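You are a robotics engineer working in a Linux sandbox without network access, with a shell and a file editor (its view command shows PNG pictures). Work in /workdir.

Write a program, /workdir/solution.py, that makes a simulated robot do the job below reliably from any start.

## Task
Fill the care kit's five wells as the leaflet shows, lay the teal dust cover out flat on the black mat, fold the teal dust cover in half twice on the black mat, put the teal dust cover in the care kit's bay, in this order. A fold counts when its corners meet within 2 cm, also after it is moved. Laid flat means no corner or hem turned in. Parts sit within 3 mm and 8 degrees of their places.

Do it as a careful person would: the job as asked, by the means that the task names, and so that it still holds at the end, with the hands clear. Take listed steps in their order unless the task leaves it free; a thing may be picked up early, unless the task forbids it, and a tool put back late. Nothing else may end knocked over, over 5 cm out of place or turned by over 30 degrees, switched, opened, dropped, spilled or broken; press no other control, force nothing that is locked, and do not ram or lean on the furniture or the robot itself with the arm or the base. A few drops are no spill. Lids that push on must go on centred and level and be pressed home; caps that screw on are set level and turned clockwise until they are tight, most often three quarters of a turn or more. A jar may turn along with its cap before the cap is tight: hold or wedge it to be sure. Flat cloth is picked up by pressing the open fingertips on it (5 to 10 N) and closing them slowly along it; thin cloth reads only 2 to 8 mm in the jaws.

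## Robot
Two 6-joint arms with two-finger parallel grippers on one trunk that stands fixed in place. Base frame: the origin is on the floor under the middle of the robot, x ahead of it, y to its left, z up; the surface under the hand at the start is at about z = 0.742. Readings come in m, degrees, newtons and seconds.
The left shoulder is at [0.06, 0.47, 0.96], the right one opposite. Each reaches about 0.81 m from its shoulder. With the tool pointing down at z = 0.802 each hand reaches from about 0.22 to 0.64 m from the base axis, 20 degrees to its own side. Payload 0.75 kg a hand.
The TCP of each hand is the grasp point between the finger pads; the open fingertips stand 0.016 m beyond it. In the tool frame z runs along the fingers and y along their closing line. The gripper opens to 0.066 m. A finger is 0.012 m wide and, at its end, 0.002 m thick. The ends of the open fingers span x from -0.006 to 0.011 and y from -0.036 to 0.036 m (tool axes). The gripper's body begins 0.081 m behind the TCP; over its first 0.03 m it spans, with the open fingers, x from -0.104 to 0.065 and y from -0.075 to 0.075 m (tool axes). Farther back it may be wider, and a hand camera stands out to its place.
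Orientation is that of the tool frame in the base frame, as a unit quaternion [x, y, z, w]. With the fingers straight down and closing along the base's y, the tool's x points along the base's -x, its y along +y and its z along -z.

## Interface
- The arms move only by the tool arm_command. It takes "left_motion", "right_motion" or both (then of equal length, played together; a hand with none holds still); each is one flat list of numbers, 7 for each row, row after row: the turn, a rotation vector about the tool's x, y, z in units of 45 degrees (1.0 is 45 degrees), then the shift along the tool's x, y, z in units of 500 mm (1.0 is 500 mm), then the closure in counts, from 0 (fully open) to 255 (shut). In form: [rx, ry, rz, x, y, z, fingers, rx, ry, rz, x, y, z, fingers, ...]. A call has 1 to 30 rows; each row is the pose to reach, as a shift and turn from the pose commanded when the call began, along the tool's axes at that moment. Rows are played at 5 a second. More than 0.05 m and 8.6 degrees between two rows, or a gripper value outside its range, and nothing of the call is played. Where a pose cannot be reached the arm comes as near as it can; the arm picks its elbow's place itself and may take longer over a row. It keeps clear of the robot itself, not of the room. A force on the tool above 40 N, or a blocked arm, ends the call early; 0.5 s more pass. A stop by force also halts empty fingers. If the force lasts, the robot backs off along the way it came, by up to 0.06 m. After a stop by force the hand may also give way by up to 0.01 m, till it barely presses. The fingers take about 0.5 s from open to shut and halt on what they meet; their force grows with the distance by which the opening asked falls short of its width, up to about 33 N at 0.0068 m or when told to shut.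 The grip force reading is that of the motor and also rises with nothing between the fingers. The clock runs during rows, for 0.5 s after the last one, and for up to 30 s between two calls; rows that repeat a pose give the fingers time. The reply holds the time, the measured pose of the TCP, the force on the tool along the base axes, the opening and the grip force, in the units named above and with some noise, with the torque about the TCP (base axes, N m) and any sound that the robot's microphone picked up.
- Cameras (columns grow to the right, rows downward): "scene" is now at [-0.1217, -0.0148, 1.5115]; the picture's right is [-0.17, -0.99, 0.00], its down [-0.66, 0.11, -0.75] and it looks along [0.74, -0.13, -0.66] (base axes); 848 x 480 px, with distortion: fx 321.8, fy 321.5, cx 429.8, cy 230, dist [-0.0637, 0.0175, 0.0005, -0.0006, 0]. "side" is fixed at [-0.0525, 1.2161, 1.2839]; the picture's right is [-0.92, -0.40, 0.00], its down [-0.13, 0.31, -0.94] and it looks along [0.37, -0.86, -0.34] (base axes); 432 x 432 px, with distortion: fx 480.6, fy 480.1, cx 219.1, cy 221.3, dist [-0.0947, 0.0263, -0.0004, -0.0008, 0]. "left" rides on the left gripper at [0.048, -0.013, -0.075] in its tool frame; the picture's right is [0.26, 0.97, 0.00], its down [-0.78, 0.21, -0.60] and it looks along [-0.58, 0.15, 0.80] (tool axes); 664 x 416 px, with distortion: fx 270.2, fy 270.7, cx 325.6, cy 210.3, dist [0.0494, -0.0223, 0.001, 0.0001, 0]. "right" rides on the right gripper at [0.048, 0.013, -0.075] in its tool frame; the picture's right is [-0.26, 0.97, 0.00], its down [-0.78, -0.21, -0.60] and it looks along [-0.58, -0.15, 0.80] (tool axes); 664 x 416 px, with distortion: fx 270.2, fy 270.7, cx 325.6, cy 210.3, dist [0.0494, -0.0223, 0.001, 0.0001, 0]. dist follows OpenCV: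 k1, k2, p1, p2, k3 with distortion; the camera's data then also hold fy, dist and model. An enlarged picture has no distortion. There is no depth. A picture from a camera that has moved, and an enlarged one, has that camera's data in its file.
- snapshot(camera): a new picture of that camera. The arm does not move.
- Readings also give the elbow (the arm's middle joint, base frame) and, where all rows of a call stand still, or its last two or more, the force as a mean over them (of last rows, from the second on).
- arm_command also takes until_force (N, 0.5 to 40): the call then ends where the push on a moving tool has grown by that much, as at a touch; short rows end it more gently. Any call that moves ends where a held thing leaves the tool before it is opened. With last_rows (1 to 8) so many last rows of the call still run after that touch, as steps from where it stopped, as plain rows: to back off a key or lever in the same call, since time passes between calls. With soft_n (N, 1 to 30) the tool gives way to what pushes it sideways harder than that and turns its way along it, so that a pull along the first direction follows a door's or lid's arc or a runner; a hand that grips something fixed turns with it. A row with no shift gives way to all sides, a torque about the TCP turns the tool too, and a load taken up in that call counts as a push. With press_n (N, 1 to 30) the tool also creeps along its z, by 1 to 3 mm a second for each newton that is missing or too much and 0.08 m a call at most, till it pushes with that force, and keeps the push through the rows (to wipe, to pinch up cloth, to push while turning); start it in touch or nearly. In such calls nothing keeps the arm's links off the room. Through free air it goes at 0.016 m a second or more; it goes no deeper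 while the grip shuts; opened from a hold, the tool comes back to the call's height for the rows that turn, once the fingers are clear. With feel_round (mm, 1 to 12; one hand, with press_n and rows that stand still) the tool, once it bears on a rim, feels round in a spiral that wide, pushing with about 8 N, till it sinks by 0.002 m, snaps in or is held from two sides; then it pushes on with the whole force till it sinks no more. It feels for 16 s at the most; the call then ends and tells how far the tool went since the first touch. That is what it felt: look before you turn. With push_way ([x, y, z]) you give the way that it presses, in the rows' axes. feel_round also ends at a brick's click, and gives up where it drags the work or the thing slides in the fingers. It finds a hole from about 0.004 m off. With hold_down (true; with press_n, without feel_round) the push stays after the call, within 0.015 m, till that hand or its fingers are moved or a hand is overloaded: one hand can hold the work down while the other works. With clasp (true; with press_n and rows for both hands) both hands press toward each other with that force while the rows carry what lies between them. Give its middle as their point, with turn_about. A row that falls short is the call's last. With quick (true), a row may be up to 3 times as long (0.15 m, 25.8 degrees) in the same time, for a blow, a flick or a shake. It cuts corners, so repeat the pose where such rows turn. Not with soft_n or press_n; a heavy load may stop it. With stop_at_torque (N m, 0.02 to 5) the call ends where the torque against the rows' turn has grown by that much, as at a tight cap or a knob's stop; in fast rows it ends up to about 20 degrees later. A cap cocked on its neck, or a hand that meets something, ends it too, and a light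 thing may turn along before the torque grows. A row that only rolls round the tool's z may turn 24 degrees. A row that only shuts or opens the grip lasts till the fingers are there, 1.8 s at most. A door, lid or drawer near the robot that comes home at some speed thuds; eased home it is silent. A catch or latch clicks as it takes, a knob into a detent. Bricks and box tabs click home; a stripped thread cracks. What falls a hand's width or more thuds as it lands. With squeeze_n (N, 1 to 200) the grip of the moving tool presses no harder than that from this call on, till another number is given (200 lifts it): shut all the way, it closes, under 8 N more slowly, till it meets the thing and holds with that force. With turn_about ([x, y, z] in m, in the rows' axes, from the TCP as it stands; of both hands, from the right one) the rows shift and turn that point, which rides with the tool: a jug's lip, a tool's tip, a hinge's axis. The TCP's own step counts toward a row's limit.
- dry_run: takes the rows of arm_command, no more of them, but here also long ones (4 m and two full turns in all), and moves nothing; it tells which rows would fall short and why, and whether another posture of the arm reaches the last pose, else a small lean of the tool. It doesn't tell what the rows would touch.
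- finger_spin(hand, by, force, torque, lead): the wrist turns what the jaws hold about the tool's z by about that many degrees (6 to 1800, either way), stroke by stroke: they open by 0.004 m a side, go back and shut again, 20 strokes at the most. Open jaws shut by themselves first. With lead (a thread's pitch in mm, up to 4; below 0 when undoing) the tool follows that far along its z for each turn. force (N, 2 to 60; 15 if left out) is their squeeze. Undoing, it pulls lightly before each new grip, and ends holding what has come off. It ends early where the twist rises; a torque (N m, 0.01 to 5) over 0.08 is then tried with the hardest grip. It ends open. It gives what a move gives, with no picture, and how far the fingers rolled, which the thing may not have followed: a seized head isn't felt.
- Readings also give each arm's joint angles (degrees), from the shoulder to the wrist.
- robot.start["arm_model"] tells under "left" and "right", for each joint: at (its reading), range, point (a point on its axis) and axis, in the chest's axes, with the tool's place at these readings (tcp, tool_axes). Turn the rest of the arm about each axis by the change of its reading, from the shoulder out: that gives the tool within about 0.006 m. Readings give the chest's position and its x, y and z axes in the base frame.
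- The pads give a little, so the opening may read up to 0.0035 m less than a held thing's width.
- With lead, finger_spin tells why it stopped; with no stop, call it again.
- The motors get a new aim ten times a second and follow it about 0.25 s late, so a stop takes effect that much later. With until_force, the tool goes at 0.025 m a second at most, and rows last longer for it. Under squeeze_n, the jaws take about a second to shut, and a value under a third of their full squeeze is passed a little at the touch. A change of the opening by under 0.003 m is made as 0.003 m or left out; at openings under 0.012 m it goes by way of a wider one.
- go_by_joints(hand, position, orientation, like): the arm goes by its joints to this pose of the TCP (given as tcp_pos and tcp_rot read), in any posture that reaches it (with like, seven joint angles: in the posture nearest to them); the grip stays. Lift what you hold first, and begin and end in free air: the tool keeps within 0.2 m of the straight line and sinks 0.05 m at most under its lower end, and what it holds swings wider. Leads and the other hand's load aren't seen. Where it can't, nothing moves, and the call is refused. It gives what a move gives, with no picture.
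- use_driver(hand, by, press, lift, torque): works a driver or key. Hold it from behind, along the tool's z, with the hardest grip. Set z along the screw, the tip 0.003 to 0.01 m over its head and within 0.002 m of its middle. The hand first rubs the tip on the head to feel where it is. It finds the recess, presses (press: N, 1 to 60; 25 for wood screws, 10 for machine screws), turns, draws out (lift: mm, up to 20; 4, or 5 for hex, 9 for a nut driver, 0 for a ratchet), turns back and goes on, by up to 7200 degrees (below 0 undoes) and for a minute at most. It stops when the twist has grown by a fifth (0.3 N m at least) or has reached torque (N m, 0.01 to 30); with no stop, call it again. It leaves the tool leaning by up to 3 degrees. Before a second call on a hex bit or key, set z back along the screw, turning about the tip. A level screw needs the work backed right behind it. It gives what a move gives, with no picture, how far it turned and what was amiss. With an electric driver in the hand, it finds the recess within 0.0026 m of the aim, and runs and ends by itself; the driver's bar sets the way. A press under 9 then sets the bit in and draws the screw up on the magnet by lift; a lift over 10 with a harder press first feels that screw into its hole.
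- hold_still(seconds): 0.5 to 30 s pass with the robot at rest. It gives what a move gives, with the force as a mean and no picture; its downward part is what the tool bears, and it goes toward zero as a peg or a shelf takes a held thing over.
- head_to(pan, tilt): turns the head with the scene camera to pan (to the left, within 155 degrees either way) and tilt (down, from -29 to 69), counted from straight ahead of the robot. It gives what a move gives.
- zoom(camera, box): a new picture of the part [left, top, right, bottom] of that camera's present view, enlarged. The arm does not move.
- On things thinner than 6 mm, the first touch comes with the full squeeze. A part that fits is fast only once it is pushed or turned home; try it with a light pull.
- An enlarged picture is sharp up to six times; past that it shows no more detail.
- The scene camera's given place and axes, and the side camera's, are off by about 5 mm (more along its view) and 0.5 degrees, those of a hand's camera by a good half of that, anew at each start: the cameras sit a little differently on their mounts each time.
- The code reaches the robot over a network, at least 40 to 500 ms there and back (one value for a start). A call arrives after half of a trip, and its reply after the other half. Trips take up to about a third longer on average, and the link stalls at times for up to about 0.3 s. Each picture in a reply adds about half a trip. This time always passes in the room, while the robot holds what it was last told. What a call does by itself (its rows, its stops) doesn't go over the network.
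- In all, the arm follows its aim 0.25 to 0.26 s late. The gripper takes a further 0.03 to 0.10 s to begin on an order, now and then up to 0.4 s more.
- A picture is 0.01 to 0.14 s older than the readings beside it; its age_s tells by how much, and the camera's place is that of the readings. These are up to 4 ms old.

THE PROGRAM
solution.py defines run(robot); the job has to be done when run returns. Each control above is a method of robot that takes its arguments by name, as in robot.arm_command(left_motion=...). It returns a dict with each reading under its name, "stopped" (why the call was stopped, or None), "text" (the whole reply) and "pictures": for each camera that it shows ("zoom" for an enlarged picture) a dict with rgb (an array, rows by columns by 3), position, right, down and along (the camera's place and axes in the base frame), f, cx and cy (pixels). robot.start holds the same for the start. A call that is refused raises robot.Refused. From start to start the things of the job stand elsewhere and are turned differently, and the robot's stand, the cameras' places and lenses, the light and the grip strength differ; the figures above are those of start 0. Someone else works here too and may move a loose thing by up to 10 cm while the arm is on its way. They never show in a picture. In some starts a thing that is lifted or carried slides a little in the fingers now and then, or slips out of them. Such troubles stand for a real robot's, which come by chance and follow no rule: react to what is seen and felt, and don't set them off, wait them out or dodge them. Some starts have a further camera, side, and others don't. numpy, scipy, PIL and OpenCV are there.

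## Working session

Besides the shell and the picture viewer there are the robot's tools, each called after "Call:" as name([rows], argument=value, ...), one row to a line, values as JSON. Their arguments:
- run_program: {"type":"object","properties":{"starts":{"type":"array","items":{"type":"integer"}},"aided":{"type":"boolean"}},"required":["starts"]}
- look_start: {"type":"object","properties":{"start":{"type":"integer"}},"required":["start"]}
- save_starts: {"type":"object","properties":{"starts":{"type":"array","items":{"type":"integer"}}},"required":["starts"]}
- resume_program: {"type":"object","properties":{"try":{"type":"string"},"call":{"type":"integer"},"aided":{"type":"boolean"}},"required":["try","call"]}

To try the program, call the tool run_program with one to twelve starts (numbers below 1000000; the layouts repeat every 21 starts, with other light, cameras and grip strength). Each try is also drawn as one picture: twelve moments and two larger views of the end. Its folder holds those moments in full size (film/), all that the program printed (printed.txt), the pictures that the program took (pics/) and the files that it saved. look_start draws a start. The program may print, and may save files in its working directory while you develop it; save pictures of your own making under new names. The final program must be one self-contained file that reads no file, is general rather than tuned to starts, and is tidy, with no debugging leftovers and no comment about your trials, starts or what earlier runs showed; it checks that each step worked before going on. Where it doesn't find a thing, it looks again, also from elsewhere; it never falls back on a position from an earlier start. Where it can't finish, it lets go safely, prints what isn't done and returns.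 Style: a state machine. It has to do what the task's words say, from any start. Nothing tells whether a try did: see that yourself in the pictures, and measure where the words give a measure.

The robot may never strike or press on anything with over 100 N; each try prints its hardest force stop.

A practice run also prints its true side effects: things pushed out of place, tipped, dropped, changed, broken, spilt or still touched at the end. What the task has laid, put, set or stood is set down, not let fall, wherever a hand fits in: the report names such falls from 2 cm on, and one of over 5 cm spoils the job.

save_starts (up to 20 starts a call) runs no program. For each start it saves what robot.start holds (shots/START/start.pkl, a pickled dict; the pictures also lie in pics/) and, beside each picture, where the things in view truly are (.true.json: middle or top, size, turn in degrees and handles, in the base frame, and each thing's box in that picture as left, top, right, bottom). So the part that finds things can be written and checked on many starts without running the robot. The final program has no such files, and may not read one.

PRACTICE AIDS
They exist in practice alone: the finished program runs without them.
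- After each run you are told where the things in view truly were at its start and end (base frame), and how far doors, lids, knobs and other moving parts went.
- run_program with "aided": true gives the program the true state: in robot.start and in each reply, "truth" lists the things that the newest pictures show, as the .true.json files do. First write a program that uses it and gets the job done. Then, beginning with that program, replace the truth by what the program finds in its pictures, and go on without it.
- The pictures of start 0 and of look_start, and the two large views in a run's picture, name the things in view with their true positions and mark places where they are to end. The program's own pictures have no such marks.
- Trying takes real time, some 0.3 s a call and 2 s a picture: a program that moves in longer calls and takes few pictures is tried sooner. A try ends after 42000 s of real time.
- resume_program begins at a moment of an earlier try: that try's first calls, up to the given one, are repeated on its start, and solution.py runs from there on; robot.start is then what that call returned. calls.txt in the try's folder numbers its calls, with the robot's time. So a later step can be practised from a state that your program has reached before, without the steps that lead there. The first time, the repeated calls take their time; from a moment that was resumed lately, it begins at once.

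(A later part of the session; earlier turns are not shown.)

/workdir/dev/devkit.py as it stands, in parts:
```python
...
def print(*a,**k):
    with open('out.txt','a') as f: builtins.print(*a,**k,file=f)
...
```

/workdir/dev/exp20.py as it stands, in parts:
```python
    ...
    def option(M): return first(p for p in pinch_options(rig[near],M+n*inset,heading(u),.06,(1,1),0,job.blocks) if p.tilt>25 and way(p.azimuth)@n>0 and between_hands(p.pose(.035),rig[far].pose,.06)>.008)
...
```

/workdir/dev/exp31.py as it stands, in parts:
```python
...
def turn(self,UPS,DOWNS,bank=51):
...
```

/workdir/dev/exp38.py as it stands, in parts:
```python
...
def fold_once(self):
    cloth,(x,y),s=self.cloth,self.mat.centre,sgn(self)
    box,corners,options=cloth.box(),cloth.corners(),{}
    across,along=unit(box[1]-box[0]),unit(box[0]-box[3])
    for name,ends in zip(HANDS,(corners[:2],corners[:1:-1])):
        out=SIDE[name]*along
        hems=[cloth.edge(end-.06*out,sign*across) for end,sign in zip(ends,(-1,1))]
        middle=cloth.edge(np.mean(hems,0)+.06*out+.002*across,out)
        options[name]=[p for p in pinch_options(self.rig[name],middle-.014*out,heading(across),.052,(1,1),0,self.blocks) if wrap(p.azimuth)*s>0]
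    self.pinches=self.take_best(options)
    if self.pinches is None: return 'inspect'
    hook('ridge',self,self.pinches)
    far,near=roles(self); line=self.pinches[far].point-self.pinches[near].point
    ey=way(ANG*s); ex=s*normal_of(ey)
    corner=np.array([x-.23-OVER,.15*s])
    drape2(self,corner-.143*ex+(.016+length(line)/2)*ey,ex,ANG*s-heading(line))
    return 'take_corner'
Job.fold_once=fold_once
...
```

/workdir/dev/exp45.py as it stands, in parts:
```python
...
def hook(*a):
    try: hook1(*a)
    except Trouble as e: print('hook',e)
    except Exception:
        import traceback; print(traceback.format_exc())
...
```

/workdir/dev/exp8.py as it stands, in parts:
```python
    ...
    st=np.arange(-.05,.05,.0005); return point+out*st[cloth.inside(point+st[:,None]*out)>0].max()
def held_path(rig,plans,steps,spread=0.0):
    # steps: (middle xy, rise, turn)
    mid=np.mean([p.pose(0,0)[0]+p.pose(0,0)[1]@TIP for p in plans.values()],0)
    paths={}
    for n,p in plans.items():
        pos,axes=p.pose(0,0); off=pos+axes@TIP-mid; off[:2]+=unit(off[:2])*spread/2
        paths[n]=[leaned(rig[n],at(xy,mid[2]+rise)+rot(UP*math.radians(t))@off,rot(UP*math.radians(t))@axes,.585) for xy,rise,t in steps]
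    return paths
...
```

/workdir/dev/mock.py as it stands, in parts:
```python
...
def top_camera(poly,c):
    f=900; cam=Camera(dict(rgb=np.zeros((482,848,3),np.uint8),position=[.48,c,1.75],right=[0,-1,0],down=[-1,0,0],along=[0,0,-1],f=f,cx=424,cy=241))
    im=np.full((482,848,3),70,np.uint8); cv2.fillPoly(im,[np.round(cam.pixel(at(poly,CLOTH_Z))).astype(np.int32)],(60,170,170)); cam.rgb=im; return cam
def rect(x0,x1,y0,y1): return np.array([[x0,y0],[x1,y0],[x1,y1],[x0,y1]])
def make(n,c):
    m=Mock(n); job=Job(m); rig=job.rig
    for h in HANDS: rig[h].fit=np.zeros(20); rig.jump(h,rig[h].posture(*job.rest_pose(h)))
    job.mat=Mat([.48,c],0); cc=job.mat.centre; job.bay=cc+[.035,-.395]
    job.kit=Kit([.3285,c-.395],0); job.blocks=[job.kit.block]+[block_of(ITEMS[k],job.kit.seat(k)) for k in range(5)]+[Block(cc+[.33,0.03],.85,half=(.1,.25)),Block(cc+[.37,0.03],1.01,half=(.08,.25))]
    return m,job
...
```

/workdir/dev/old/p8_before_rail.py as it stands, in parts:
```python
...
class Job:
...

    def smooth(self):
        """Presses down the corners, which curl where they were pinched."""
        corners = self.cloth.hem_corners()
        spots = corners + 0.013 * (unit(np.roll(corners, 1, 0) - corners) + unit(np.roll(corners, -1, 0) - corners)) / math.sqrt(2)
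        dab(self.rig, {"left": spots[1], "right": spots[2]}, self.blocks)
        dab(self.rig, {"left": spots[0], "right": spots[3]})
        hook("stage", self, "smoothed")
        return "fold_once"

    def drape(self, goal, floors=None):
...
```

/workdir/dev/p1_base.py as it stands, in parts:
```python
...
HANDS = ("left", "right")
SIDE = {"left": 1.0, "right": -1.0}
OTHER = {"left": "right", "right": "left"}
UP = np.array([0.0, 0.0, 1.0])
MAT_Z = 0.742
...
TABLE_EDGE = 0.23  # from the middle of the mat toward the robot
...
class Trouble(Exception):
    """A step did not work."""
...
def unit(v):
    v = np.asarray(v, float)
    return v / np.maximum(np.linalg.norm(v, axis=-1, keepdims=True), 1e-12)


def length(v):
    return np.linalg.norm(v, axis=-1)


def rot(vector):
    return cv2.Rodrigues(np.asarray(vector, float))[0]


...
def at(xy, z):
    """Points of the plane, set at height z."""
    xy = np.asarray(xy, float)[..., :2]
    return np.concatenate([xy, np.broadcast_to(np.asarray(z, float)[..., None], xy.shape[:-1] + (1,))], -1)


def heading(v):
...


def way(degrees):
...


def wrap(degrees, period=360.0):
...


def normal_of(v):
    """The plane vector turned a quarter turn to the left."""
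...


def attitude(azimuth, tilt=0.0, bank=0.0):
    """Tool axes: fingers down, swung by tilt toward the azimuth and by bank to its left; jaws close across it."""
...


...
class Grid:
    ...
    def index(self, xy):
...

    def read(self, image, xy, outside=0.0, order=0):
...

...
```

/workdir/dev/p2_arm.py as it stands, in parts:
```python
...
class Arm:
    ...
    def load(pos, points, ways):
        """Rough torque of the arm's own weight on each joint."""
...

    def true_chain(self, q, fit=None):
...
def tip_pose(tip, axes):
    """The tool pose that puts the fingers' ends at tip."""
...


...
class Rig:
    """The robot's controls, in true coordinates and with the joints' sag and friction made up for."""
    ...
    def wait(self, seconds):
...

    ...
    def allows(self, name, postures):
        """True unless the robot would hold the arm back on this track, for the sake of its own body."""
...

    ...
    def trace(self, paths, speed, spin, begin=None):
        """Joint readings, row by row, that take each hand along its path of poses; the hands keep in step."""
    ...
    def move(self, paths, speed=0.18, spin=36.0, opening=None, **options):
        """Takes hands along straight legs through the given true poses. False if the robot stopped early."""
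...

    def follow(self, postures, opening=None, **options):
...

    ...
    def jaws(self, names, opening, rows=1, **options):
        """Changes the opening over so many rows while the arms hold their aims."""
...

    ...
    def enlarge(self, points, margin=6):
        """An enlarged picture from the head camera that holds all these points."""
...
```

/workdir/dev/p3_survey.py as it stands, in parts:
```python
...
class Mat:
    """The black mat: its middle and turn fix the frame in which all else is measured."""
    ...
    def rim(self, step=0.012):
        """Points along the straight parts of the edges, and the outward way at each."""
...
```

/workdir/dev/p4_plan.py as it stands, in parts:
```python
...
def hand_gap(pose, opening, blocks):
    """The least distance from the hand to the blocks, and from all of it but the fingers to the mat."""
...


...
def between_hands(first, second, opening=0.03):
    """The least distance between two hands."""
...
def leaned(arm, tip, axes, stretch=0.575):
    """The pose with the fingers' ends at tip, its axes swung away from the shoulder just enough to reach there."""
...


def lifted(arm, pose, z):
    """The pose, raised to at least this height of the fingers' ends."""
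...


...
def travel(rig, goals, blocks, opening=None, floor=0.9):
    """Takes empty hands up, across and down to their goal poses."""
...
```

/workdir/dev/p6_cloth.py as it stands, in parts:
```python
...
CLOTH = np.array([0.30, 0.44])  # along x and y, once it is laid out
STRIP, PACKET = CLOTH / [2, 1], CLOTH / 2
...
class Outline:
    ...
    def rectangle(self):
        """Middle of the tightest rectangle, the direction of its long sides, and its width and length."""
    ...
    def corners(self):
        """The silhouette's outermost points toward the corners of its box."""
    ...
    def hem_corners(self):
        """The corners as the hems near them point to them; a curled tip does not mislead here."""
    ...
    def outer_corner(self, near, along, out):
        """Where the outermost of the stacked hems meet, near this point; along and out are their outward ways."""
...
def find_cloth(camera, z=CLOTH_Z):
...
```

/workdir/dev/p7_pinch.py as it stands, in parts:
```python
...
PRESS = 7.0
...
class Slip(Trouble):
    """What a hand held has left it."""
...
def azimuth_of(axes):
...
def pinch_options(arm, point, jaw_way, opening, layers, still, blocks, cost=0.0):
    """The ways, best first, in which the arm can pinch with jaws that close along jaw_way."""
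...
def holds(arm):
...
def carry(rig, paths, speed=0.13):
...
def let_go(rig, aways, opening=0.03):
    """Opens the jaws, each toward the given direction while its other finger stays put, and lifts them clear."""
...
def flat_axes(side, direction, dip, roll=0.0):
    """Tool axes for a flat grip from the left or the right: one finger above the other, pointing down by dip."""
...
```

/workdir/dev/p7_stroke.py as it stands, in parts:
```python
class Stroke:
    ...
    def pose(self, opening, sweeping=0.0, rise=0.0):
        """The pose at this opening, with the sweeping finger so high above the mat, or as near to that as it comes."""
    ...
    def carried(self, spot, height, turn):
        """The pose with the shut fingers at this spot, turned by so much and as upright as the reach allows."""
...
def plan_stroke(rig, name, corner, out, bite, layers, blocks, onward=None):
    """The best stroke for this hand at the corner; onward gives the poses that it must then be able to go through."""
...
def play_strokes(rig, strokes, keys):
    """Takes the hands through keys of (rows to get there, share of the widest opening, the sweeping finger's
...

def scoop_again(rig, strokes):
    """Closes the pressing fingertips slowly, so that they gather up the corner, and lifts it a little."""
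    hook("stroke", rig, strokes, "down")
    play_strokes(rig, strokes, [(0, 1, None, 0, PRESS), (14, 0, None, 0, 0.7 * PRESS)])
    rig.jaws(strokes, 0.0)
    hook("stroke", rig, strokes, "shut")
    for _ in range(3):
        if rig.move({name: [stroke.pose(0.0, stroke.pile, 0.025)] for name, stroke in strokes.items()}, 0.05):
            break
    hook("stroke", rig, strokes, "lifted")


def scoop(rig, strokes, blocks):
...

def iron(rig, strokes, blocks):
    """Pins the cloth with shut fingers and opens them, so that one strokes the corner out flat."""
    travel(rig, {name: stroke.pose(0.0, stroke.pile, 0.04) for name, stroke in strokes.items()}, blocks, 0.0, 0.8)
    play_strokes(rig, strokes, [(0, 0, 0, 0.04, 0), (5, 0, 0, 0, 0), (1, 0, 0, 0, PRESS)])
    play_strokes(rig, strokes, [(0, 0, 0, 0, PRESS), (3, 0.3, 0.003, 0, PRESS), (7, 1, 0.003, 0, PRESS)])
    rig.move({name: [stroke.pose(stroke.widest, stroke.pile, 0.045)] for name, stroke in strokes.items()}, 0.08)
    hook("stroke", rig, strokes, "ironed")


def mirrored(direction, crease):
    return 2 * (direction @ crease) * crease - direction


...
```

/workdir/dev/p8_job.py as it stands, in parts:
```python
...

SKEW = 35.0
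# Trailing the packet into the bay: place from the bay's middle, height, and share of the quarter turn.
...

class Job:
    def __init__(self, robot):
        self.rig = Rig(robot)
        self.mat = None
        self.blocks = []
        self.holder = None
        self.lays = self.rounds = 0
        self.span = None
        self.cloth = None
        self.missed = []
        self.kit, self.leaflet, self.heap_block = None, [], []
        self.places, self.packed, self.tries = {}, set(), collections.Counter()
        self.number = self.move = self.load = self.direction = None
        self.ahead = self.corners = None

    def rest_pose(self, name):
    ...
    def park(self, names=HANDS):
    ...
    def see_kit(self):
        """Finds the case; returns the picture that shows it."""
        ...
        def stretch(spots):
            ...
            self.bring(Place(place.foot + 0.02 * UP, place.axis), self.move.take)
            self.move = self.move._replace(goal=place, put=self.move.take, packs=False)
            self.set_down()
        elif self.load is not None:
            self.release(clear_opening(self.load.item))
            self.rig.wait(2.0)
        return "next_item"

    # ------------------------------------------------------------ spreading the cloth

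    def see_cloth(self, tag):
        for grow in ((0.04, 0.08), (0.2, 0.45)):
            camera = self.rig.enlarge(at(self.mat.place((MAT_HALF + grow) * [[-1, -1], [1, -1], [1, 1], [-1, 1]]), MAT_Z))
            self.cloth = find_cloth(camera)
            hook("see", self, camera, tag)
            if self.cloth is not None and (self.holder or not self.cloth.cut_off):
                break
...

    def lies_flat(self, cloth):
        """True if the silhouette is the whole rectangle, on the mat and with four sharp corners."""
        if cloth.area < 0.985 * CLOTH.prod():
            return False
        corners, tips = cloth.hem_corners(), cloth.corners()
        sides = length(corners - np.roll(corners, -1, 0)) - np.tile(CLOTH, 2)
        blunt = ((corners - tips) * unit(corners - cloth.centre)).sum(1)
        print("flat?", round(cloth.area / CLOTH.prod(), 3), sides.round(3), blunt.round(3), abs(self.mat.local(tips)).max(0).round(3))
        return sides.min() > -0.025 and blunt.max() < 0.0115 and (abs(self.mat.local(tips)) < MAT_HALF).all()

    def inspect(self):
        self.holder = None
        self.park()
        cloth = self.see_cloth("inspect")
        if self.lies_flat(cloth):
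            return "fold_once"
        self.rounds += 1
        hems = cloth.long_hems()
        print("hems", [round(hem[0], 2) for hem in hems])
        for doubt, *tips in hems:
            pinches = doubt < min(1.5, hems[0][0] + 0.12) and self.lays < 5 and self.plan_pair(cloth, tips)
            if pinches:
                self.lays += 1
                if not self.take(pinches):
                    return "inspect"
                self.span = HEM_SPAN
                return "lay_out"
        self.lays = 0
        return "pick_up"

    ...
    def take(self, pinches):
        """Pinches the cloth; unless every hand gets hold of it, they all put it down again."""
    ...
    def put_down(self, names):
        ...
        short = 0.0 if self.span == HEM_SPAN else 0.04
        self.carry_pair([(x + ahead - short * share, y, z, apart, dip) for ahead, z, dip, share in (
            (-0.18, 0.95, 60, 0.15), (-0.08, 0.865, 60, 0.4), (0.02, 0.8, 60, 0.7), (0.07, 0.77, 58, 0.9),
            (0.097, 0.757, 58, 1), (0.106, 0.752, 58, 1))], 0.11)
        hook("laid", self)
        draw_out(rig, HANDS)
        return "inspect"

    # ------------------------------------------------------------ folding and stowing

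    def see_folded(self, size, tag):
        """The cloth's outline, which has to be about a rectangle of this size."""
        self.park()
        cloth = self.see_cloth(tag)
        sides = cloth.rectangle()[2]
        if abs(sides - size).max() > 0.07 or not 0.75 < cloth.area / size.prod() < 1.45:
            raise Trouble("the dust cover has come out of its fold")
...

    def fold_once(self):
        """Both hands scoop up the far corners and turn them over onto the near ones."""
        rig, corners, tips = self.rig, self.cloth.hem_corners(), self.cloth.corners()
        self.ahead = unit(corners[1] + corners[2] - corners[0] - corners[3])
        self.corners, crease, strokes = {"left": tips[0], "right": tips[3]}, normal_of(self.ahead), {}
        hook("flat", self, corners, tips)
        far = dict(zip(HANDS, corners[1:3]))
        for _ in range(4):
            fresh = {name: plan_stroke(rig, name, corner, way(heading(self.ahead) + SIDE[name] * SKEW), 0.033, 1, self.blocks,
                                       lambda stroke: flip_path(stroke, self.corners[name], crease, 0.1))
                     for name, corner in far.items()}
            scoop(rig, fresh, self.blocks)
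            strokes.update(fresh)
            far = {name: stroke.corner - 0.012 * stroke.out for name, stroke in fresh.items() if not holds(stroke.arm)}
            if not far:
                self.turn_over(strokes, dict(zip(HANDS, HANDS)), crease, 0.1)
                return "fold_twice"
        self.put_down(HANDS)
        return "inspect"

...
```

```bash
cd /workdir/dev; cat mock.py off.py mock39.py; sed -n '1,12p' p7_pinch.py; grep -n "^def \|^class " p7_pinch.py; diff <(sed -n '/^def let_go/,$p' p7_pinch.py) <(sed -n '/^def let_go/,$p' old_p7_X.txt)
```

```text
# kinematic stand-in for the robot, to catch errors and reach problems offline
from off import *
import traceback
def hook(*a): pass
import off; off.hook=hook
class Mock:
    class Refused(Exception): pass
    def __init__(s,n):
        s.start=pickle.load(open(f'/workdir/shots/{n}/start.pkl','rb')); s.A={h:Arm(h,s.start) for h in HANDS}; s.t=0; s.n=0
        s.q={h:s.A[h].q.copy() for h in HANDS}; s.aim={h:s.q[h].copy() for h in HANDS}; s.w={h:.066 for h in HANDS}; s.held=.002; s.trace=[]
        for a in s.A.values(): a.fit=np.zeros(20)
    def reply(s):
        r=dict(stopped=None,t=s.t); s.n+=1
        for h in HANDS:
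            r[h+'_joint angles']=np.insert(np.degrees(s.q[h]),2,0); r[h+'_tcp_pos']=s.A[h].chain(s.q[h])[0]; r[h+'_width']=s.w[h]; r[h+'_wrist_force']=[0,0,0]; r[h+'_gripper_force']=0
        return r
    def step(s,h,aim):
        s.aim[h]=aim; sag,trail=s.A[h].play(aim); s.q[h]=np.clip(s.q[h],aim+sag-trail,aim+sag+trail)
    def ik(s,h,pos,R,q):
        a=s.A[h]; q=q.copy()
        for _ in range(30):
            p,ax,pts,ways=a.chain(q); e=np.r_[pos-p,rotvec(R@ax.T)]
            if abs(e).max()<1e-7: return q
            q+=np.linalg.solve(a.jacobian(p,pts,ways).T@a.jacobian(p,pts,ways)+1e-9*np.eye(6),a.jacobian(p,pts,ways).T@e)
        raise RuntimeError('ik')
    def arm_command(s,left_motion=None,right_motion=None,**k):
        M={h:np.reshape(m,(-1,7)) for h,m in(('left',left_motion),('right',right_motion)) if m is not None}
        base={h:s.A[h].chain(s.aim[h])[:2] for h in M}; n=len(next(iter(M.values()))); assert n<=30 and all(len(m)==n for m in M.values())
        for i in range(n):
            for h,m in M.items():
                p,R=base[h]; P=p+R@m[i,3:6]*.5; Q=R@rot(np.radians(m[i,:3]*45)); p0,R0=s.A[h].chain(s.aim[h])[:2]
                assert length(P-p0)<=.05 and np.degrees(length(rotvec(R0.T@Q)))<=8.6 and 0<=m[i,6]<=255
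                s.step(h,s.ik(h,P,Q,s.aim[h])); s.w[h]=max(.066*(1-m[i,6]/255),s.held)
            s.trace.append({h:s.q[h].copy() for h in HANDS})
        s.t+=.2*n+.8; return s.reply()
    def go_by_joints(s,hand,position,orientation,like):
        s.step(hand,np.radians(np.array(like)[JOINTS])); s.t+=2; return s.reply()
    def hold_still(s,seconds): s.t+=seconds; return s.reply()
def top_camera(poly,c):
    f=900; cam=Camera(dict(rgb=np.zeros((482,848,3),np.uint8),position=[.48,c,1.75],right=[0,-1,0],down=[-1,0,0],along=[0,0,-1],f=f,cx=424,cy=241))
    im=np.full((482,848,3),70,np.uint8); cv2.fillPoly(im,[np.round(cam.pixel(at(poly,CLOTH_Z))).astype(np.int32)],(60,170,170)); cam.rgb=im; return cam
def rect(x0,x1,y0,y1): return np.array([[x0,y0],[x1,y0],[x1,y1],[x0,y1]])
def make(n,c):
    m=Mock(n); job=Job(m); rig=job.rig
    for h in HANDS: rig[h].fit=np.zeros(20); rig.jump(h,rig[h].posture(*job.rest_pose(h)))
    job.mat=Mat([.48,c],0); cc=job.mat.centre; job.bay=cc+[.035,-.395]
    job.kit=Kit([.3285,c-.395],0); job.blocks=[job.kit.block]+[block_of(ITEMS[k],job.kit.seat(k)) for k in range(5)]+[Block(cc+[.33,0.03],.85,half=(.1,.25)),Block(cc+[.37,0.03],1.01,half=(.08,.25))]
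    return m,job
if __name__=='__main__':
  for style in ('across','perp'):
   off.PARAMS.update(style=style,closing='rows' if style=='across' else 'shift')
   for c in (.12,.07,-.08,-.18):
    m,job=make(0,c); y=c-.015*np.sign(c)+.005; S={}
    def see(tag):
        if tag=='inspect': S['k']=S.get('k',0)+1
        k=S['k']
        if tag=='inspect' and k==1: P=np.array([[.35,c+.03],[.35,c-.03],[.5,c-.07],[.6,c],[.45,c+.04]])
        elif tag=='inspect' and k==2: P=np.array([[.58,c+.26],[.35,c+.1],[.4,c+.02],[.35,c-.08],[.58,c-.22]]); P=np.array([[.58,c+.26],[.35,c-.085],[.58,c-.22]]) if style=='across' else np.array([[.58,c+.26],[.35,c+.125],[.58,c-.22]])
        elif tag=='inspect': P=rect(.305,.605,y-.21,y+.21)
        elif tag[:4]=='tail':
            d=job.direction; S['t']=S.get('t',0)+1
            if tag=='tail': S['tail']=job.rig[job.holder].tip[:2]-d*(.33 if S['t']==1 else .44)
            t=S['tail']; P=np.array([t,t+d*.1+normal_of(d)*.07,t+d*.25,t+d*.1-normal_of(d)*.07])
        elif tag=='fold1': P=rect(.305,.455,y-.21,y+.21)
        else: P=rect(.305,.455,*sorted([y,y-.21*np.sign(c)]))
        job.cloth=find_cloth(top_camera(P,c)); return job.cloth
    job.see_cloth=see; state='inspect'; seq=[]
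    try:
        while state:
            k0=len(m.trace); s0=state; state=getattr(job,state)()
            g=min([hand_gap(m.A[h].chain(r[h])[:2],.03,job.blocks[1:]) for r in m.trace[k0::3] for h in HANDS]+[1]); b=min([between_hands(*[m.A[h].chain(r[h])[:2] for h in HANDS]) for r in m.trace[k0::3]]+[1])
            seq.append('%s(%.0f g%.0f b%.0f)'%(s0,m.t,g*1e3,b*1e3))
    except Exception: traceback.print_exc(limit=-4)
    print(style,c,*seq)
# offline helpers: loads the program's parts and logged pictures
import glob,sys,pickle
for fn in sorted(glob.glob('/workdir/dev/p[0-8]*.py')): exec(compile(open(fn).read(),fn,'exec'))
np.set_printoptions(precision=4,suppress=True,linewidth=200)
from view import load,sheet
def cam_of(e):
    c=Camera.__new__(Camera); c.__dict__.update({k:v for k,v in e.items() if k in('rgb','pos','axes','focal','centre','lens','size','mount','q','opening')}); return c
def tr(e,n='cover'):
    for t in e['truth'] or []:
        if n in t['name']: return t
def mark(im,cam,xy,col,r=3,z=None):
    for p in np.atleast_2d(xy):
        u=cam.pixel(p if len(p)==3 else at(p,z or CLOTH_Z)); cv2.circle(im,(int(round(u[0])),int(round(u[1]))),r,col,-1 if r<3 else 1)
from mock import *
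G=off.__dict__
Rig.enlarge=lambda *a:None; Rig.look=lambda *a:None; Rig.allows=lambda s,n,p: heading(s[n].true_chain(p[-1])[1][:,2])*SIDE[n]<float(sys.argv[2])
Job.see_corner=lambda self,near,*a: near+(.006*self.out if a[1]=='top' else 0); Job.see_kit=lambda s:None
DECK=Block((0,0),.895,half=(.157,.8))
for c in eval(sys.argv[1]):
    m,job=make(0,c); print('=====',c); y=c-.015*np.sign(c)+.005
    job.cloth=find_cloth(top_camera(rect(.315,.615,y-.22,y+.22),c)); state='fold_once'
    def see(tag):
        t,e,n=job.tail,job.along,job.out; return find_cloth(top_camera(np.array([t,t-.22*e,t-.22*e-.15*n,t-.15*n]),c))
    job.see_cloth=see
    while state:
        try:
            k0=len(m.trace); s0=state; state=getattr(job,state)()
            T=m.trace[k0:] or [m.q]; P=[{h:m.A[h].chain(r[h])[:2] for h in HANDS} for r in T]
            g=min(hand_gap(p[h],.03,job.blocks[1:]) for p in P for h in HANDS); B=[between_hands(*p.values(),0.) for p in P]; b=min(B)
            d=min((least_gap([DECK],p[h][0]+np.vstack([BODY_POINTS,finger_points(.02)])@p[h][1].T),h,i) for i,p in enumerate(P) for h in HANDS)
            print('  ',s0,'t%.0f gap %.0f between %.0f at %d/%d deck %.3f %s %d'%(m.t,g*1e3,b*1e3,np.argmin(B),len(B),*d),*['%s dq4 %.2f q5 %.2f q6 %.2f q4 %.2f lean %.0f'%(h,abs(np.diff([r[h][3] for r in T])).max(),min(abs(r[h][4]) for r in T),max(abs(r[h][5]) for r in T),max(abs(r[h][3]) for r in T),np.degrees(np.arccos(-max(p[h][1][2,2] for p in P)))) for h in HANDS])
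        except Exception: traceback.print_exc(limit=-4); break

# ---------------------------------------------------------------- handling the cloth

STIFFNESS = np.array([340.0, 340.0, 340.0, 100.0, 100.0, 100.0])  # N m a radian, for each joint
PRESS = 7.0
LAYER = 0.002
DECK = Block((0.0, 0.0), 0.895, half=(0.157, 0.8))  # the robot's own
# Turning cloth over: share of the way, and of the greatest height.
ARC = ((0.06, 0.38), (0.2, 0.8), (0.5, 1.0), (0.72, 0.8), (0.87, 0.42), (0.955, 0.16), (1.0, 0.0))


class Slip(Trouble):
12:class Slip(Trouble):
16:class Pinch:
43:def azimuth_of(axes):
47:def upright(arm, tip, azimuth):
53:def pinch_options(arm, point, jaw_way, opening, layers, still, blocks, cost=0.0):
72:def plan_pinch(arm, outline, spot, jaw_way, blocks, weight, facing):
89:def plan_tip_pinch(arm, outline, tip, blocks, facing=None):
96:def holds(arm):
100:def pressed(rig, postures, openings, forces):
111:def touch_down(rig, poses, force):
122:def pinch(rig, plans, blocks):
129:def pinch_here(rig, plans):
151:def carry_along(rig, postures, holders=None):
164:def carry(rig, paths, speed=0.13):
168:def let_go(rig, aways, opening=0.03):
180:def flat_axes(side, direction, dip, roll=0.0):
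185:def draw_out(rig, names, opening=0.018):
196:def pointing_in(arm, tip, dip, roll):
17a18,22
> def flat_pose(tip, axes, opening):
>     """The pose that puts the end of the lower finger at tip."""
>     return tip_pose(tip + axes[:, 1] * np.sign(axes[2, 1]) * opening / 2, axes)
> 
> 
```

```bash
cd /workdir/dev; cp p8_job.py old_p8_Q2.txt; python3 - <<'E'
src=open('p8_job.py').read()
i=src.index("    # ------------------------------------------------------------ spreading the cloth")
j=src.index("    # ------------------------------------------------------------ folding and stowing")
head,spread=src[:i],src[i:j]
a=head.index("SKEW = 35.0"); b=head.index("class Job:")
head=head[:a]+'''STRIP_TURN = 16.0  # the strip lies so far off the x axis that only its near corners overhang the table
OVERHANG = 0.03
# Laying the strip: how far the crease has still to go, and its height.
DRAPE = ((0.2, 0.16), (0.19, 0.143), (0.16, 0.127), (0.115, 0.105), (0.065, 0.072), (0.024, 0.034), (0.007, 0.013), (0.0, 0.007))
# Reaching under the overhanging corners: distance along the table's edge, from it, and height.
REACH_UNDER = ((0.055, 0.027, 0.02), (0.055, 0.027, -0.021), (0.0, 0.027, -0.021), (0.0, 0.02, -0.009), (0.0, 0.014, 0.002))
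# Turning the strip's near half over: way along the strip, height, and share of the half turn.
RAISING = ((0.01, 0.035, 0.03), (0.015, 0.11, 0.2), (0.002, 0.245, 0.36))
LANDING = ((-0.174, 0.17, 0.55), (-0.124, 0.125, 0.68), (-0.074, 0.078, 0.81), (-0.039, 0.042, 0.92), (-0.018, 0.019, 1.0),
           (0.0, 0.009, 1.0))
# Trailing the packet into the bay: place to the left of the bay's middle, and height.
INTO_BAY = ((0.17, 0.075), (-0.03, 0.075), (-0.07, 0.053), (-0.088, 0.03), (-0.094, 0.013))


'''+head[b:]
head=head.replace("        self.ahead = self.corners = None\n","        self.turner = self.along = self.out = self.tail = None\n        self.ironed = False\n")
spread=spread.replace('''    def lies_flat(self, cloth):
        """True if the silhouette is the whole rectangle, on the mat and with four sharp corners."""
        if cloth.area < 0.985 * CLOTH.prod():
            return False''','''    def lies_flat(self, cloth, slack):
        """True if the silhouette is the whole rectangle, on the mat and with corners no blunter than the slack."""
        if cloth.area < 0.985 * CLOTH.prod():
            return False''').replace("blunt.max() < 0.0115","blunt.max() < slack")
spread=spread.replace('''        if self.lies_flat(cloth):
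            return "fold_once"
''','''        if self.lies_flat(cloth, 0.0115 if self.ironed else 0.022):
            return "fold_once" if self.ironed else "smooth"
        self.ironed = False
''')
spread+='''    def smooth(self):
        """Strokes out the four corners, which curl where they were pinched."""
        corners, self.ironed = self.cloth.hem_corners(), True
        for pair in (corners[1:3], corners[[0, 3]]):
            iron(self.rig, {name: plan_stroke(self.rig, name, corner, unit(np.sign(corner - self.cloth.centre) * [1.2, 1.0]),
                                              0.052, 1, self.blocks) for name, corner in zip(HANDS, pair)}, self.blocks)
        return "inspect"

'''
open('p8a_items.py','w').write(head); open('p8b_spread.py','w').write(spread)
X=open('old_p8_X.txt').read()
k=X.index("    # ------------------------------------------------------------ folding and stowing")
fold=X[k:]
a=fold.index("    def smooth(self):"); b=fold.index("    def fold_once(self):")
fold=fold[:a]+fold[b:]
open('p8c_fold.py','w').write(fold)
P=open('p7_pinch.py').read(); O=open('old_p7_X.txt').read()
hp=O[O.index("def held_path"):O.index("def let_go")]; fp=O[O.index("def flat_pose"):O.index("def draw_out")]
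P=P.replace("def let_go",hp+"def let_go").replace("def draw_out",fp+"def draw_out")
a=P.index("# Turning cloth over: share"); b=P.index("\n\nclass Slip")
P=P[:a]+P[b:]
open('p7_pinch.py','w').write(P)
S=open('p7_stroke.py').read(); S=S[:S.index("\n\ndef mirrored")]
a=S.index("def scoop_again"); b=S.index("def iron")
S=S[:a]+'''def scoop(rig, stroke, blocks, least):
    """Sweeps the jaws shut along the mat until they hold cloth of at least this thickness; False if they never do."""
    name, strokes = stroke.arm.name, {stroke.arm.name: stroke}
    travel(rig, {name: stroke.pose(stroke.widest, 0.0, 0.03)}, blocks, stroke.widest)
    play_strokes(rig, strokes, [(0, 1, None, 0.03, 0), (5, 1, None, 0, 0), (1, 1, None, 0, PRESS)])
    for _ in range(3):
        hook("stroke", rig, strokes, "down")
        play_strokes(rig, strokes, [(0, 1, None, 0, PRESS), (14, 0, None, 0, 0.7 * PRESS)])
        rig.jaws([name], 0.0)
        hook("stroke", rig, strokes, "shut")
        if stroke.arm.opening > least:
            return True
        play_strokes(rig, strokes, [(0, 0, 0, 0, 3), (6, 1, 0.008, 0, 4), (2, 1, None, 0, PRESS)])
    return False


'''+S[b:]
open('p7_stroke.py','w').write(S)
E
rm p8_job.py
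python3 - <<'E'
s=open('/workdir/dev/off.py').read()
s=s.replace("for fn in sorted(glob.glob('/workdir/dev/p[0-8]*.py')): exec(compile(open(fn).read(),fn,'exec'))","_src=''.join(open(fn).read() for fn in sorted(glob.glob('/workdir/dev/p[0-8]*.py'))); open('/tmp/joined.py','w').write(_src); exec(compile(_src,'/tmp/joined.py','exec'))")
open('/workdir/dev/off.py','w').write(s)
E
ls p*
```

```text
p1_base.py
p2_arm.py
p3_survey.py
p4_plan.py
p5_items.py
p6_cloth.py
p7_moves.py
p7_pinch.py
p7_stroke.py
p8a_items.py
p8b.txt
p8b_spread.py
p8c_fold.py
pk.py
post.sh
```

```bash
cd /workdir/dev; cat > p8c_fold.py <<'E'
    # ------------------------------------------------------------ folding and stowing

    def see_folded(self, size, tag):
        """The cloth's outline, which has to be about a rectangle of this size."""
        self.park()
        cloth = self.see_cloth(tag)
        sides = cloth.rectangle()[2]
        if abs(sides - size).max() > 0.07 or not 0.75 < cloth.area / size.prod() < 1.45:
            raise Trouble("the dust cover has come out of its fold")
        return cloth

    def take_best(self, options):
        """Pinches in the best of these ways that keeps the hands apart; returns the pinches, or None after a miss."""
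        choices = sorted(itertools.product(*options.values()), key=lambda plans: sum(plan.cost for plan in plans))
        for plans in choices:
            if len(plans) == 1 or between_hands(plans[0].pose(), plans[1].pose(), plans[0].opening) > 0.02:
                pinches = dict(zip(options, plans))
                return pinches if self.take(pinches) else None
        raise Trouble("the hands cannot pinch the dust cover where it lies")

    def fold_once(self):
        """Both hands pinch up the line midway between the long hems, and lay the hanging halves down as one strip.

        The strip runs away from the robot, with its hems toward the hand that is to turn its near corners over.
        """
        rig, cloth = self.rig, self.cloth
        self.turner, self.ironed = "left" if self.mat.centre[1] > 0 else "right", False
        side, box, corners, options = SIDE[self.turner], cloth.box(), cloth.corners(), {}
        across, along = unit(box[1] - box[0]), unit(box[0] - box[3])
        for name, ends in zip(HANDS, (corners[:2], corners[:1:-1])):
            out = SIDE[name] * along
            hems = [cloth.edge(end - 0.06 * out, sign * across) for end, sign in zip(ends, (-1, 1))]
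            bias, inset = (0.001, 0.026) if name == self.turner else (0.0, 0.014)
            middle = cloth.edge(np.mean(hems, 0) + 0.06 * out + bias * across, out)
            plans = pinch_options(rig[name], middle - inset * out, heading(across), 0.052, (1, 1), 0, self.blocks)
            options[name] = [plan for plan in plans if wrap(plan.azimuth) * side > 0]
        hook("flat", self)
        pinches = self.take_best(options)
        if pinches is None:
            return "inspect"
        hook("ridge", self, "ridge", pinches)
        crease = pinches[self.turner].point - pinches[OTHER[self.turner]].point
        self.along = way(side * STRIP_TURN)
        self.out = side * normal_of(self.along)
        start, turn = (rig["left"].tip + rig["right"].tip)[:2] / 2, side * STRIP_TURN - heading(crease)
        goal = [self.mat.centre[0] - TABLE_EDGE - OVERHANG, STRIP_ASIDE * side] - 0.143 * self.out
        goal += (0.016 + length(crease) / 2) * self.along
        carry(rig, held_path(rig, pinches, [(start, 0.1, 0)]), 0.1)
        hook("ridge", self, "half", pinches)
        for plan in pinches.values():
            plan.tilt = 0
        carry(rig, held_path(rig, pinches, [(start, 0.18, 0), ((start + goal) / 2 + 0.09 * self.out, 0.18, turn / 2),
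                                            (goal + 0.2 * self.out, 0.175, turn)]), 0.11)
        rig.wait(0.6)
        hook("pairs", self, "hanging")
        carry(rig, held_path(rig, pinches, [(goal + left * self.out, rise, turn) for left, rise in DRAPE]), 0.08)
        hook("pairs", self, "strip")
        let_go(rig, {self.turner: -self.out}, 0.04)
        return "take_corner"

    def see_corner(self, near, along, tag):
        """The strip's outer corner near this point, at the end that faces this way."""
        view = [near + ahead * along + aside * self.out for ahead in (-0.12, 0.06) for aside in (-0.19, 0.06)]
        camera = self.rig.enlarge(at(view, MAT_Z))
        cloth = find_cloth(camera, MAT_Z + 0.003)
        if cloth is None:
            raise Trouble("the dust cover is not in sight")
        corner = cloth.outer_corner(near, along, self.out)
        hook("corner", self, camera, tag, near, corner)
        return corner

    def take_corner(self):
        """One hand keeps its pinch on the crease; the other slips a finger under the two overhanging corners and grips them."""
        rig, name, side, opening = self.rig, self.turner, SIDE[self.turner], 0.058
        holder = rig[OTHER[name]]
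        corner = self.see_corner(holder.tip[:2] - 0.016 * self.along + 0.145 * self.out, -self.along, "near")
        edge = np.array([self.mat.centre[0] - TABLE_EDGE, corner[1] - side * 0.023])
        spots = [at(edge + [-outside, side * aside], MAT_Z + height) for aside, outside, height in REACH_UNDER]
        carry(rig, {holder.name: [tip_pose(holder.tip, rot(at(self.along, 0.0) * side * math.radians(16)) @ holder.pose[1])]})
        travel(rig, {name: flat_pose(spots[0] + 0.01 * UP, flat_axes(side, -110, 50), opening)}, self.blocks, opening)
        hook("eye", self, name, "eye")
        for direction in range(-106, -130, -3):
            axes = flat_axes(side, direction, 50)
            way_in = rig.trace({name: [flat_pose(spot, axes, opening) for spot in spots]}, 0.05, 36)
            if rig.allows(name, way_in[name]):
                break
        hook("note", "direction", direction)
        if not rig.follow(way_in):
            raise Trouble(f"the hand was stopped at the table's edge: {rig.stopped}")
        hook("eye", self, name, "under")
        rig.move({name: [flat_pose(spots[-1] + 0.002 * UP, axes, 0.0)]}, 0.03, opening=0.0)
        rig.jaws([name], 0.0)
        hook("eye", self, name, "shut")
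        if not holds(rig[name]):
            raise Slip("the fingers missed the dust cover's corners")
        return "fold_twice"

    def fold_twice(self):
        """Both hands turn the strip's near half over like a page, and set its corners on the far ones."""
        rig, name, side, along, out = self.rig, self.turner, SIDE[self.turner], self.along, self.out
        turner, holder = rig[name], rig[OTHER[name]]
        start, azimuth, direction = holder.tip[:2], azimuth_of(holder.pose[1]), side * heading(turner.pose[1][:, 2])
        apart = (turner.tip[:2] - start) @ out

        def turn_page(steps, speed):
            paths = {holder.name: [], name: []}
            for spot, rise, share in steps:
                lean = rot(at(along, 0.0) * side * math.radians(np.interp(share, [0, 0.5, 1], [16, 35, 12])))
                tip = at(spot, MAT_Z + rise + np.interp(share, [0.7, 1], [0, 0.013]))
                paths[holder.name].append(leaned(holder, tip, lean @ attitude(azimuth - side * min(108, 135 * share)), 0.585))
                axes = flat_axes(side, direction + (STRIP_TURN - 74 - direction) * share, 50 - 5 * share, 180 * share)
                paths[name].append(leaned(turner, at(spot + (apart + 0.004 * share) * out, MAT_Z + rise), axes, 0.585))
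            carry(rig, paths, speed)

        turn_page([(start + ahead * along - 0.09 * rise * out, rise, share) for ahead, rise, share in RAISING], 0.1)
        self.tail = self.see_corner(start + 0.285 * along + 0.145 * out, along, "tail")
        goal = self.tail - 0.018 * along - (0.017 + apart) * out
        hook("both", self, name, "top")
        turn_page([(goal + ahead * along, rise, share) for ahead, rise, share in LANDING[:4]], 0.085)
        hook("both", self, name, "hover")
        turn_page([(goal + ahead * along, rise, share) for ahead, rise, share in LANDING[4:]], 0.085)
        hook("both", self, name, "landed")
        tip, axes = turner.tip, turner.pose[1]
        back = -at(unit(axes[:2, 2]), 0.0)
        rig.move({name: [flat_pose(tip, axes, 0.016)]}, 0.02, opening=0.016)
        rig.move({name: [flat_pose(tip + 0.035 * back, axes, 0.016), flat_pose(tip + 0.05 * back + 0.05 * UP, axes, 0.016)]}, 0.05)
        rig.move({name: [tip_pose(tip + 0.08 * back + 0.14 * UP, flat_axes(side, -70, 65, 110))]})
        let_go(rig, {holder.name: -out}, 0.04)
        return "stow"

    def trail_path(self, stroke, out):
        """Poses that lead the packet by its spine, which faces this way, round toward the case and low over the rim."""
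        spot, turn, bend = stroke.pin + 0.04 * out, 270 - heading(stroke.out) % 360, 270 - heading(out) % 360
        steps = [(stroke.pin, 0.03, 0), (spot, 0.035, 0)]
        for share in (0.25, 0.5, 0.75, 1.0):
            spot = spot + 0.035 * way(heading(out) + bend * (1.1 * share + 0.2))
            steps.append((spot, 0.035 + 0.04 * share, turn * share))
        steps += [(self.kit.bay + [-0.025, aside], height, turn) for aside, height in INTO_BAY]
        return [stroke.carried(*step) for step in steps]

    def stow(self):
        """The right hand takes the packet by its spine and trails it into the bay, so that the corners stay stacked."""
        rig, cloth = self.rig, self.see_folded(PACKET, "packet")
        hook("stack", self, "mat")
        self.see_kit()
        middle, out, sides = cloth.rectangle()
        out = -out * np.sign(out[0])
        near = middle + out * (sides[1] / 2 - 0.04)
        near = np.mean([cloth.edge(near + side * sides[0] / 2, side) for side in (normal_of(out), -normal_of(out))], 0)
        spine = cloth.edge(near + 0.03 * out, out) + 0.003 * out
        stroke = plan_stroke(rig, "right", spine, out, 0.03, 4, self.blocks, lambda stroke: self.trail_path(stroke, out))
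        if not scoop(rig, stroke, self.blocks, 0.0029):
            raise Trouble("the fingers do not get hold of the whole packet")
        carry(rig, {"right": self.trail_path(stroke, out)}, 0.09)
        hook("stack", self, "laid")
        let_go(rig, {"right": np.zeros(2)}, 0.025)
        self.park()
        hook("bay", self)
        hook("stack", self, "bay")
        return None

    def unfold(self):
        """Pinches the top layer of the folded cloth, so that it falls open when lifted."""
        self.park()
        cloth, options = self.see_cloth("unfold"), []
        for corner, name, jaw_way in itertools.product(cloth.corners(), HANDS, range(0, 180, 30)):
            spot = corner + 0.055 * unit(cloth.centre - corner)
            for plan in itertools.islice(pinch_options(self.rig[name], spot, jaw_way, 0.052, (3, 3), 0, self.blocks), 1):
                missed = sum(length(point - spot) < 0.03 for point in self.missed)
                options.append((0.3 * plan.cost + missed + 20 * length(spot - self.tail), name, plan))
        if not options:
            raise Trouble("no hand can pinch the dust cover where it lies")
        _, name, plan = min(options, key=lambda option: option[0])
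        if not self.take({name: plan}):
            return "unfold"
        self.holder = name
        return "trail"

    def recover(self):
        """After a slip: trails what one hand still holds, or else looks afresh."""
        held = [name for name in HANDS if holds(self.rig[name])]
        if not held:
            self.put_down(HANDS)
            return "inspect"
        self.holder = held[0] if len(held) == 1 else self.turner or held[0]
        let_go(self.rig, {OTHER[self.holder]: np.zeros(2)})
        self.park([OTHER[self.holder]])
        return "trail"
E
sed -i 's/^OVERHANG = 0.03$/STRIP_ASIDE, OVERHANG = 0.13, 0.03/' p8a_items.py
cat > mock47.py <<'E'
from mock import *
G=off.__dict__
Rig.enlarge=lambda *a:None; Rig.look=lambda *a:None; Rig.allows=lambda s,n,p: heading(s[n].true_chain(p[-1])[1][:,2])*SIDE[n]<-105
Job.see_corner=lambda self,near,*a: near+(.006*self.out+.01*self.along if a[1]=='tail' else 0); Job.see_kit=lambda s:None
G['print']=lambda *a,**k:None
CS={0:.12,6:.12,8:.12,9:.12,13:.12,15:.12,17:.12,19:.12,1:.07,2:-.18}
def real(n):
    c=CS.get(n,-.08); m,job=make(n,c); s=m.start['pictures']['scene']; d=pickle.load(open('/workdir/dev/cache/cal_%.1f_%.1f_%.1f.pkl'%(s['f'],s['cx'],s['cy']),'rb'))
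    for h in HANDS: job.rig[h].fit=d[h]
    job.mat=Mat(*d['mat']); m.held=.0035; return m,job,c
def report(m,job,k0):
    T=m.trace[k0:] or [m.q]; P=[{h:job.rig[h].true_chain(r[h])[:2] for h in HANDS} for r in T]
    g=min(hand_gap(p[h],.03,job.blocks[1:]) for p in P[::2] for h in HANDS); b=min(between_hands(*p.values(),0.) for p in P)
    return 't%.0f g%.0f b%.0f '%(m.t,g*1e3,b*1e3)+' '.join('%s str %.3f q5 %.2f ln %.0f'%(h[0],max(job.rig[h].stretch(*p[h]) for p in P),min(abs(r[h][4]) for r in T),np.degrees(np.arccos(-max(p[h][1][2,2] for p in P)))) for h in HANDS)
if __name__=='__main__':
  exec(sys.argv[2],G)
  for n in eval(sys.argv[1]):
    m,job,c=real(n); print('=====',n,c,job.mat.centre); x,y=job.mat.centre
    job.cloth=find_cloth(top_camera(rect(x-.165,x+.135,y-.215,y+.225),c)); state=sys.argv[3] if len(sys.argv)>3 else 'fold_once'
    def see(tag):
        if tag=='inspect': return job.cloth
        t,e,n=job.tail,job.along,job.out; return find_cloth(top_camera(np.array([t,t-.22*e,t-.22*e-.15*n,t-.15*n]),c))
    job.see_cloth=see
    while state:
        try:
            k0=len(m.trace); s0=state; state=getattr(job,state)()
            if s0 not in('inspect','take_corner'): print('  ',s0,report(m,job,k0))
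        except Trouble as e: print('  ',s0,'TROUBLE',e); break
        except Exception: traceback.print_exc(limit=-4); break
E
time python3 mock47.py "[6,7,2,1]" "pass" smooth
```

```text
===== 6 0.12 [0.4734 0.1097]
   smooth t27 g18 b100 l str 0.521 q5 0.64 ln 14 r str 0.574 q5 0.75 ln 24
   fold_once t66 g18 b100 l str 0.587 q5 0.51 ln 38 r str 0.584 q5 1.01 ln 32
   fold_twice TROUBLE the right hand cannot reach [0.512 0.072 0.78 ]
===== 7 -0.08 [ 0.4825 -0.0912]
   smooth t26 g7 b100 l str 0.566 q5 0.63 ln 24 r str 0.537 q5 0.68 ln 12
   fold_once TROUBLE the right hand cannot reach [ 0.662 -0.098  0.773]
===== 2 -0.18 [ 0.4753 -0.1775]
   smooth t27 g16 b100 l str 0.578 q5 0.46 ln 36 r str 0.513 q5 0.62 ln 12
   fold_once t62 g17 b100 l str 0.584 q5 0.95 ln 32 r str 0.584 q5 0.51 ln 40
   fold_twice t96 g-26 b29 l str 0.588 q5 0.24 ln 57 r str 0.400 q5 0.44 ln 45
   stow t134 g67 b100 l str 0.571 q5 0.42 ln 53 r str 0.501 q5 0.71 ln 25
===== 1 0.07 [0.4834 0.0737]
   smooth t26 g9 b100 l str 0.540 q5 0.69 ln 12 r str 0.562 q5 0.68 ln 24
   fold_once t66 g15 b100 l str 0.586 q5 0.48 ln 42 r str 0.583 q5 0.94 ln 32
   fold_twice t99 g-45 b29 l str 0.408 q5 0.46 ln 45 r str 0.589 q5 0.26 ln 65
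   stow t136 g37 b100 l str 0.410 q5 0.86 ln 25 r str 0.579 q5 0.35 ln 59
real	0m19.831s
user	0m19.800s
sys	0m0.103s
```

```bash
cd /workdir/dev; python3 - <<'E'
from mock47 import *
import builtins
for n in range(21):
    m,job,c=real(n); builtins.print(n,((job.mat.centre-[.48,c])*1e3).round(),[((job.rig[h].fit[9:12])*1e3).round().tolist() for h in HANDS],[np.degrees(job.rig[h].fit[2]).round(1) for h in HANDS])
E
```

```text
0 [0. 6.] [[2.0, 2.0, 0.0], [5.0, 6.0, -0.0]] [np.float64(0.3), np.float64(0.5)]
1 [3. 4.] [[-3.0, 3.0, -1.0], [-1.0, 4.0, 0.0]] [np.float64(0.2), np.float64(-0.2)]
2 [-5.  2.] [[-1.0, 2.0, -0.0], [-3.0, -2.0, -0.0]] [np.float64(0.5), np.float64(0.1)]
3 [-1.  0.] [[-1.0, 5.0, -1.0], [3.0, -1.0, -0.0]] [np.float64(-0.4), np.float64(-0.3)]
4 [ 2. -4.] [[6.0, -3.0, -2.0], [5.0, -7.0, 0.0]] [np.float64(0.2), np.float64(0.4)]
5 [0. 3.] [[-6.0, -1.0, -1.0], [-0.0, 3.0, -1.0]] [np.float64(-0.7), np.float64(-0.2)]
6 [ -7. -10.] [[-0.0, -8.0, -0.0], [-8.0, -9.0, -1.0]] [np.float64(0.1), np.float64(-0.1)]
7 [  2. -11.] [[8.0, -6.0, -0.0], [-5.0, -10.0, -1.0]] [np.float64(0.3), np.float64(-0.6)]
8 [4. 1.] [[3.0, 2.0, -0.0], [6.0, 4.0, 1.0]] [np.float64(-0.2), np.float64(0.2)]
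9 [-5. -4.] [[-11.0, -4.0, 0.0], [-4.0, -8.0, 0.0]] [np.float64(-0.2), np.float64(0.1)]
10 [1. 6.] [[-0.0, 4.0, -0.0], [1.0, 2.0, -0.0]] [np.float64(0.7), np.float64(-0.1)]
11 [4. 0.] [[-5.0, -3.0, -1.0], [10.0, -0.0, -0.0]] [np.float64(0.1), np.float64(0.3)]
12 [-3. -4.] [[9.0, -0.0, -1.0], [-1.0, 0.0, -1.0]] [np.float64(0.2), np.float64(0.1)]
13 [4. 3.] [[1.0, -1.0, -1.0], [14.0, 0.0, -1.0]] [np.float64(-0.8), np.float64(0.2)]
14 [-7. -4.] [[1.0, -3.0, -0.0], [-5.0, -3.0, -0.0]] [np.float64(-0.0), np.float64(-0.1)]
15 [6. 2.] [[6.0, -1.0, -1.0], [6.0, 1.0, 0.0]] [np.float64(-0.5), np.float64(0.4)]
16 [-0. -2.] [[9.0, -2.0, -2.0], [-0.0, -5.0, -0.0]] [np.float64(-0.3), np.float64(-0.0)]
17 [-1.  6.] [[-10.0, 5.0, -10.0], [12.0, 2.0, 1.0]] [np.float64(-0.5), np.float64(-0.3)]
18 [ 3. -1.] [[9.0, 2.0, -1.0], [-1.0, -3.0, 2.0]] [np.float64(0.1), np.float64(-0.0)]Traceback (most recent call last):
  File "<stdin>", line 4, in <module>
  File "/workdir/dev/mock47.py", line 8, in real
    c=CS.get(n,-.08); m,job=make(n,c); s=m.start['pictures']['scene']; d=pickle.load(open('/workdir/dev/cache/cal_%.1f_%.1f_%.1f.pkl'%(s['f'],s['cx'],s['cy']),'rb'))
                                                                                     ~~~~^^^^^^^^^^^^^^^^^^^^^^^^^^^^^^^^^^^^^^^^^^^^^^^^^^^^^^^^^^^^^^^^^^^^^^^^^^^
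FileNotFoundError: [Errno 2] No such file or directory: '/workdir/dev/cache/cal_409.5_429.8_230.0.pkl'
```

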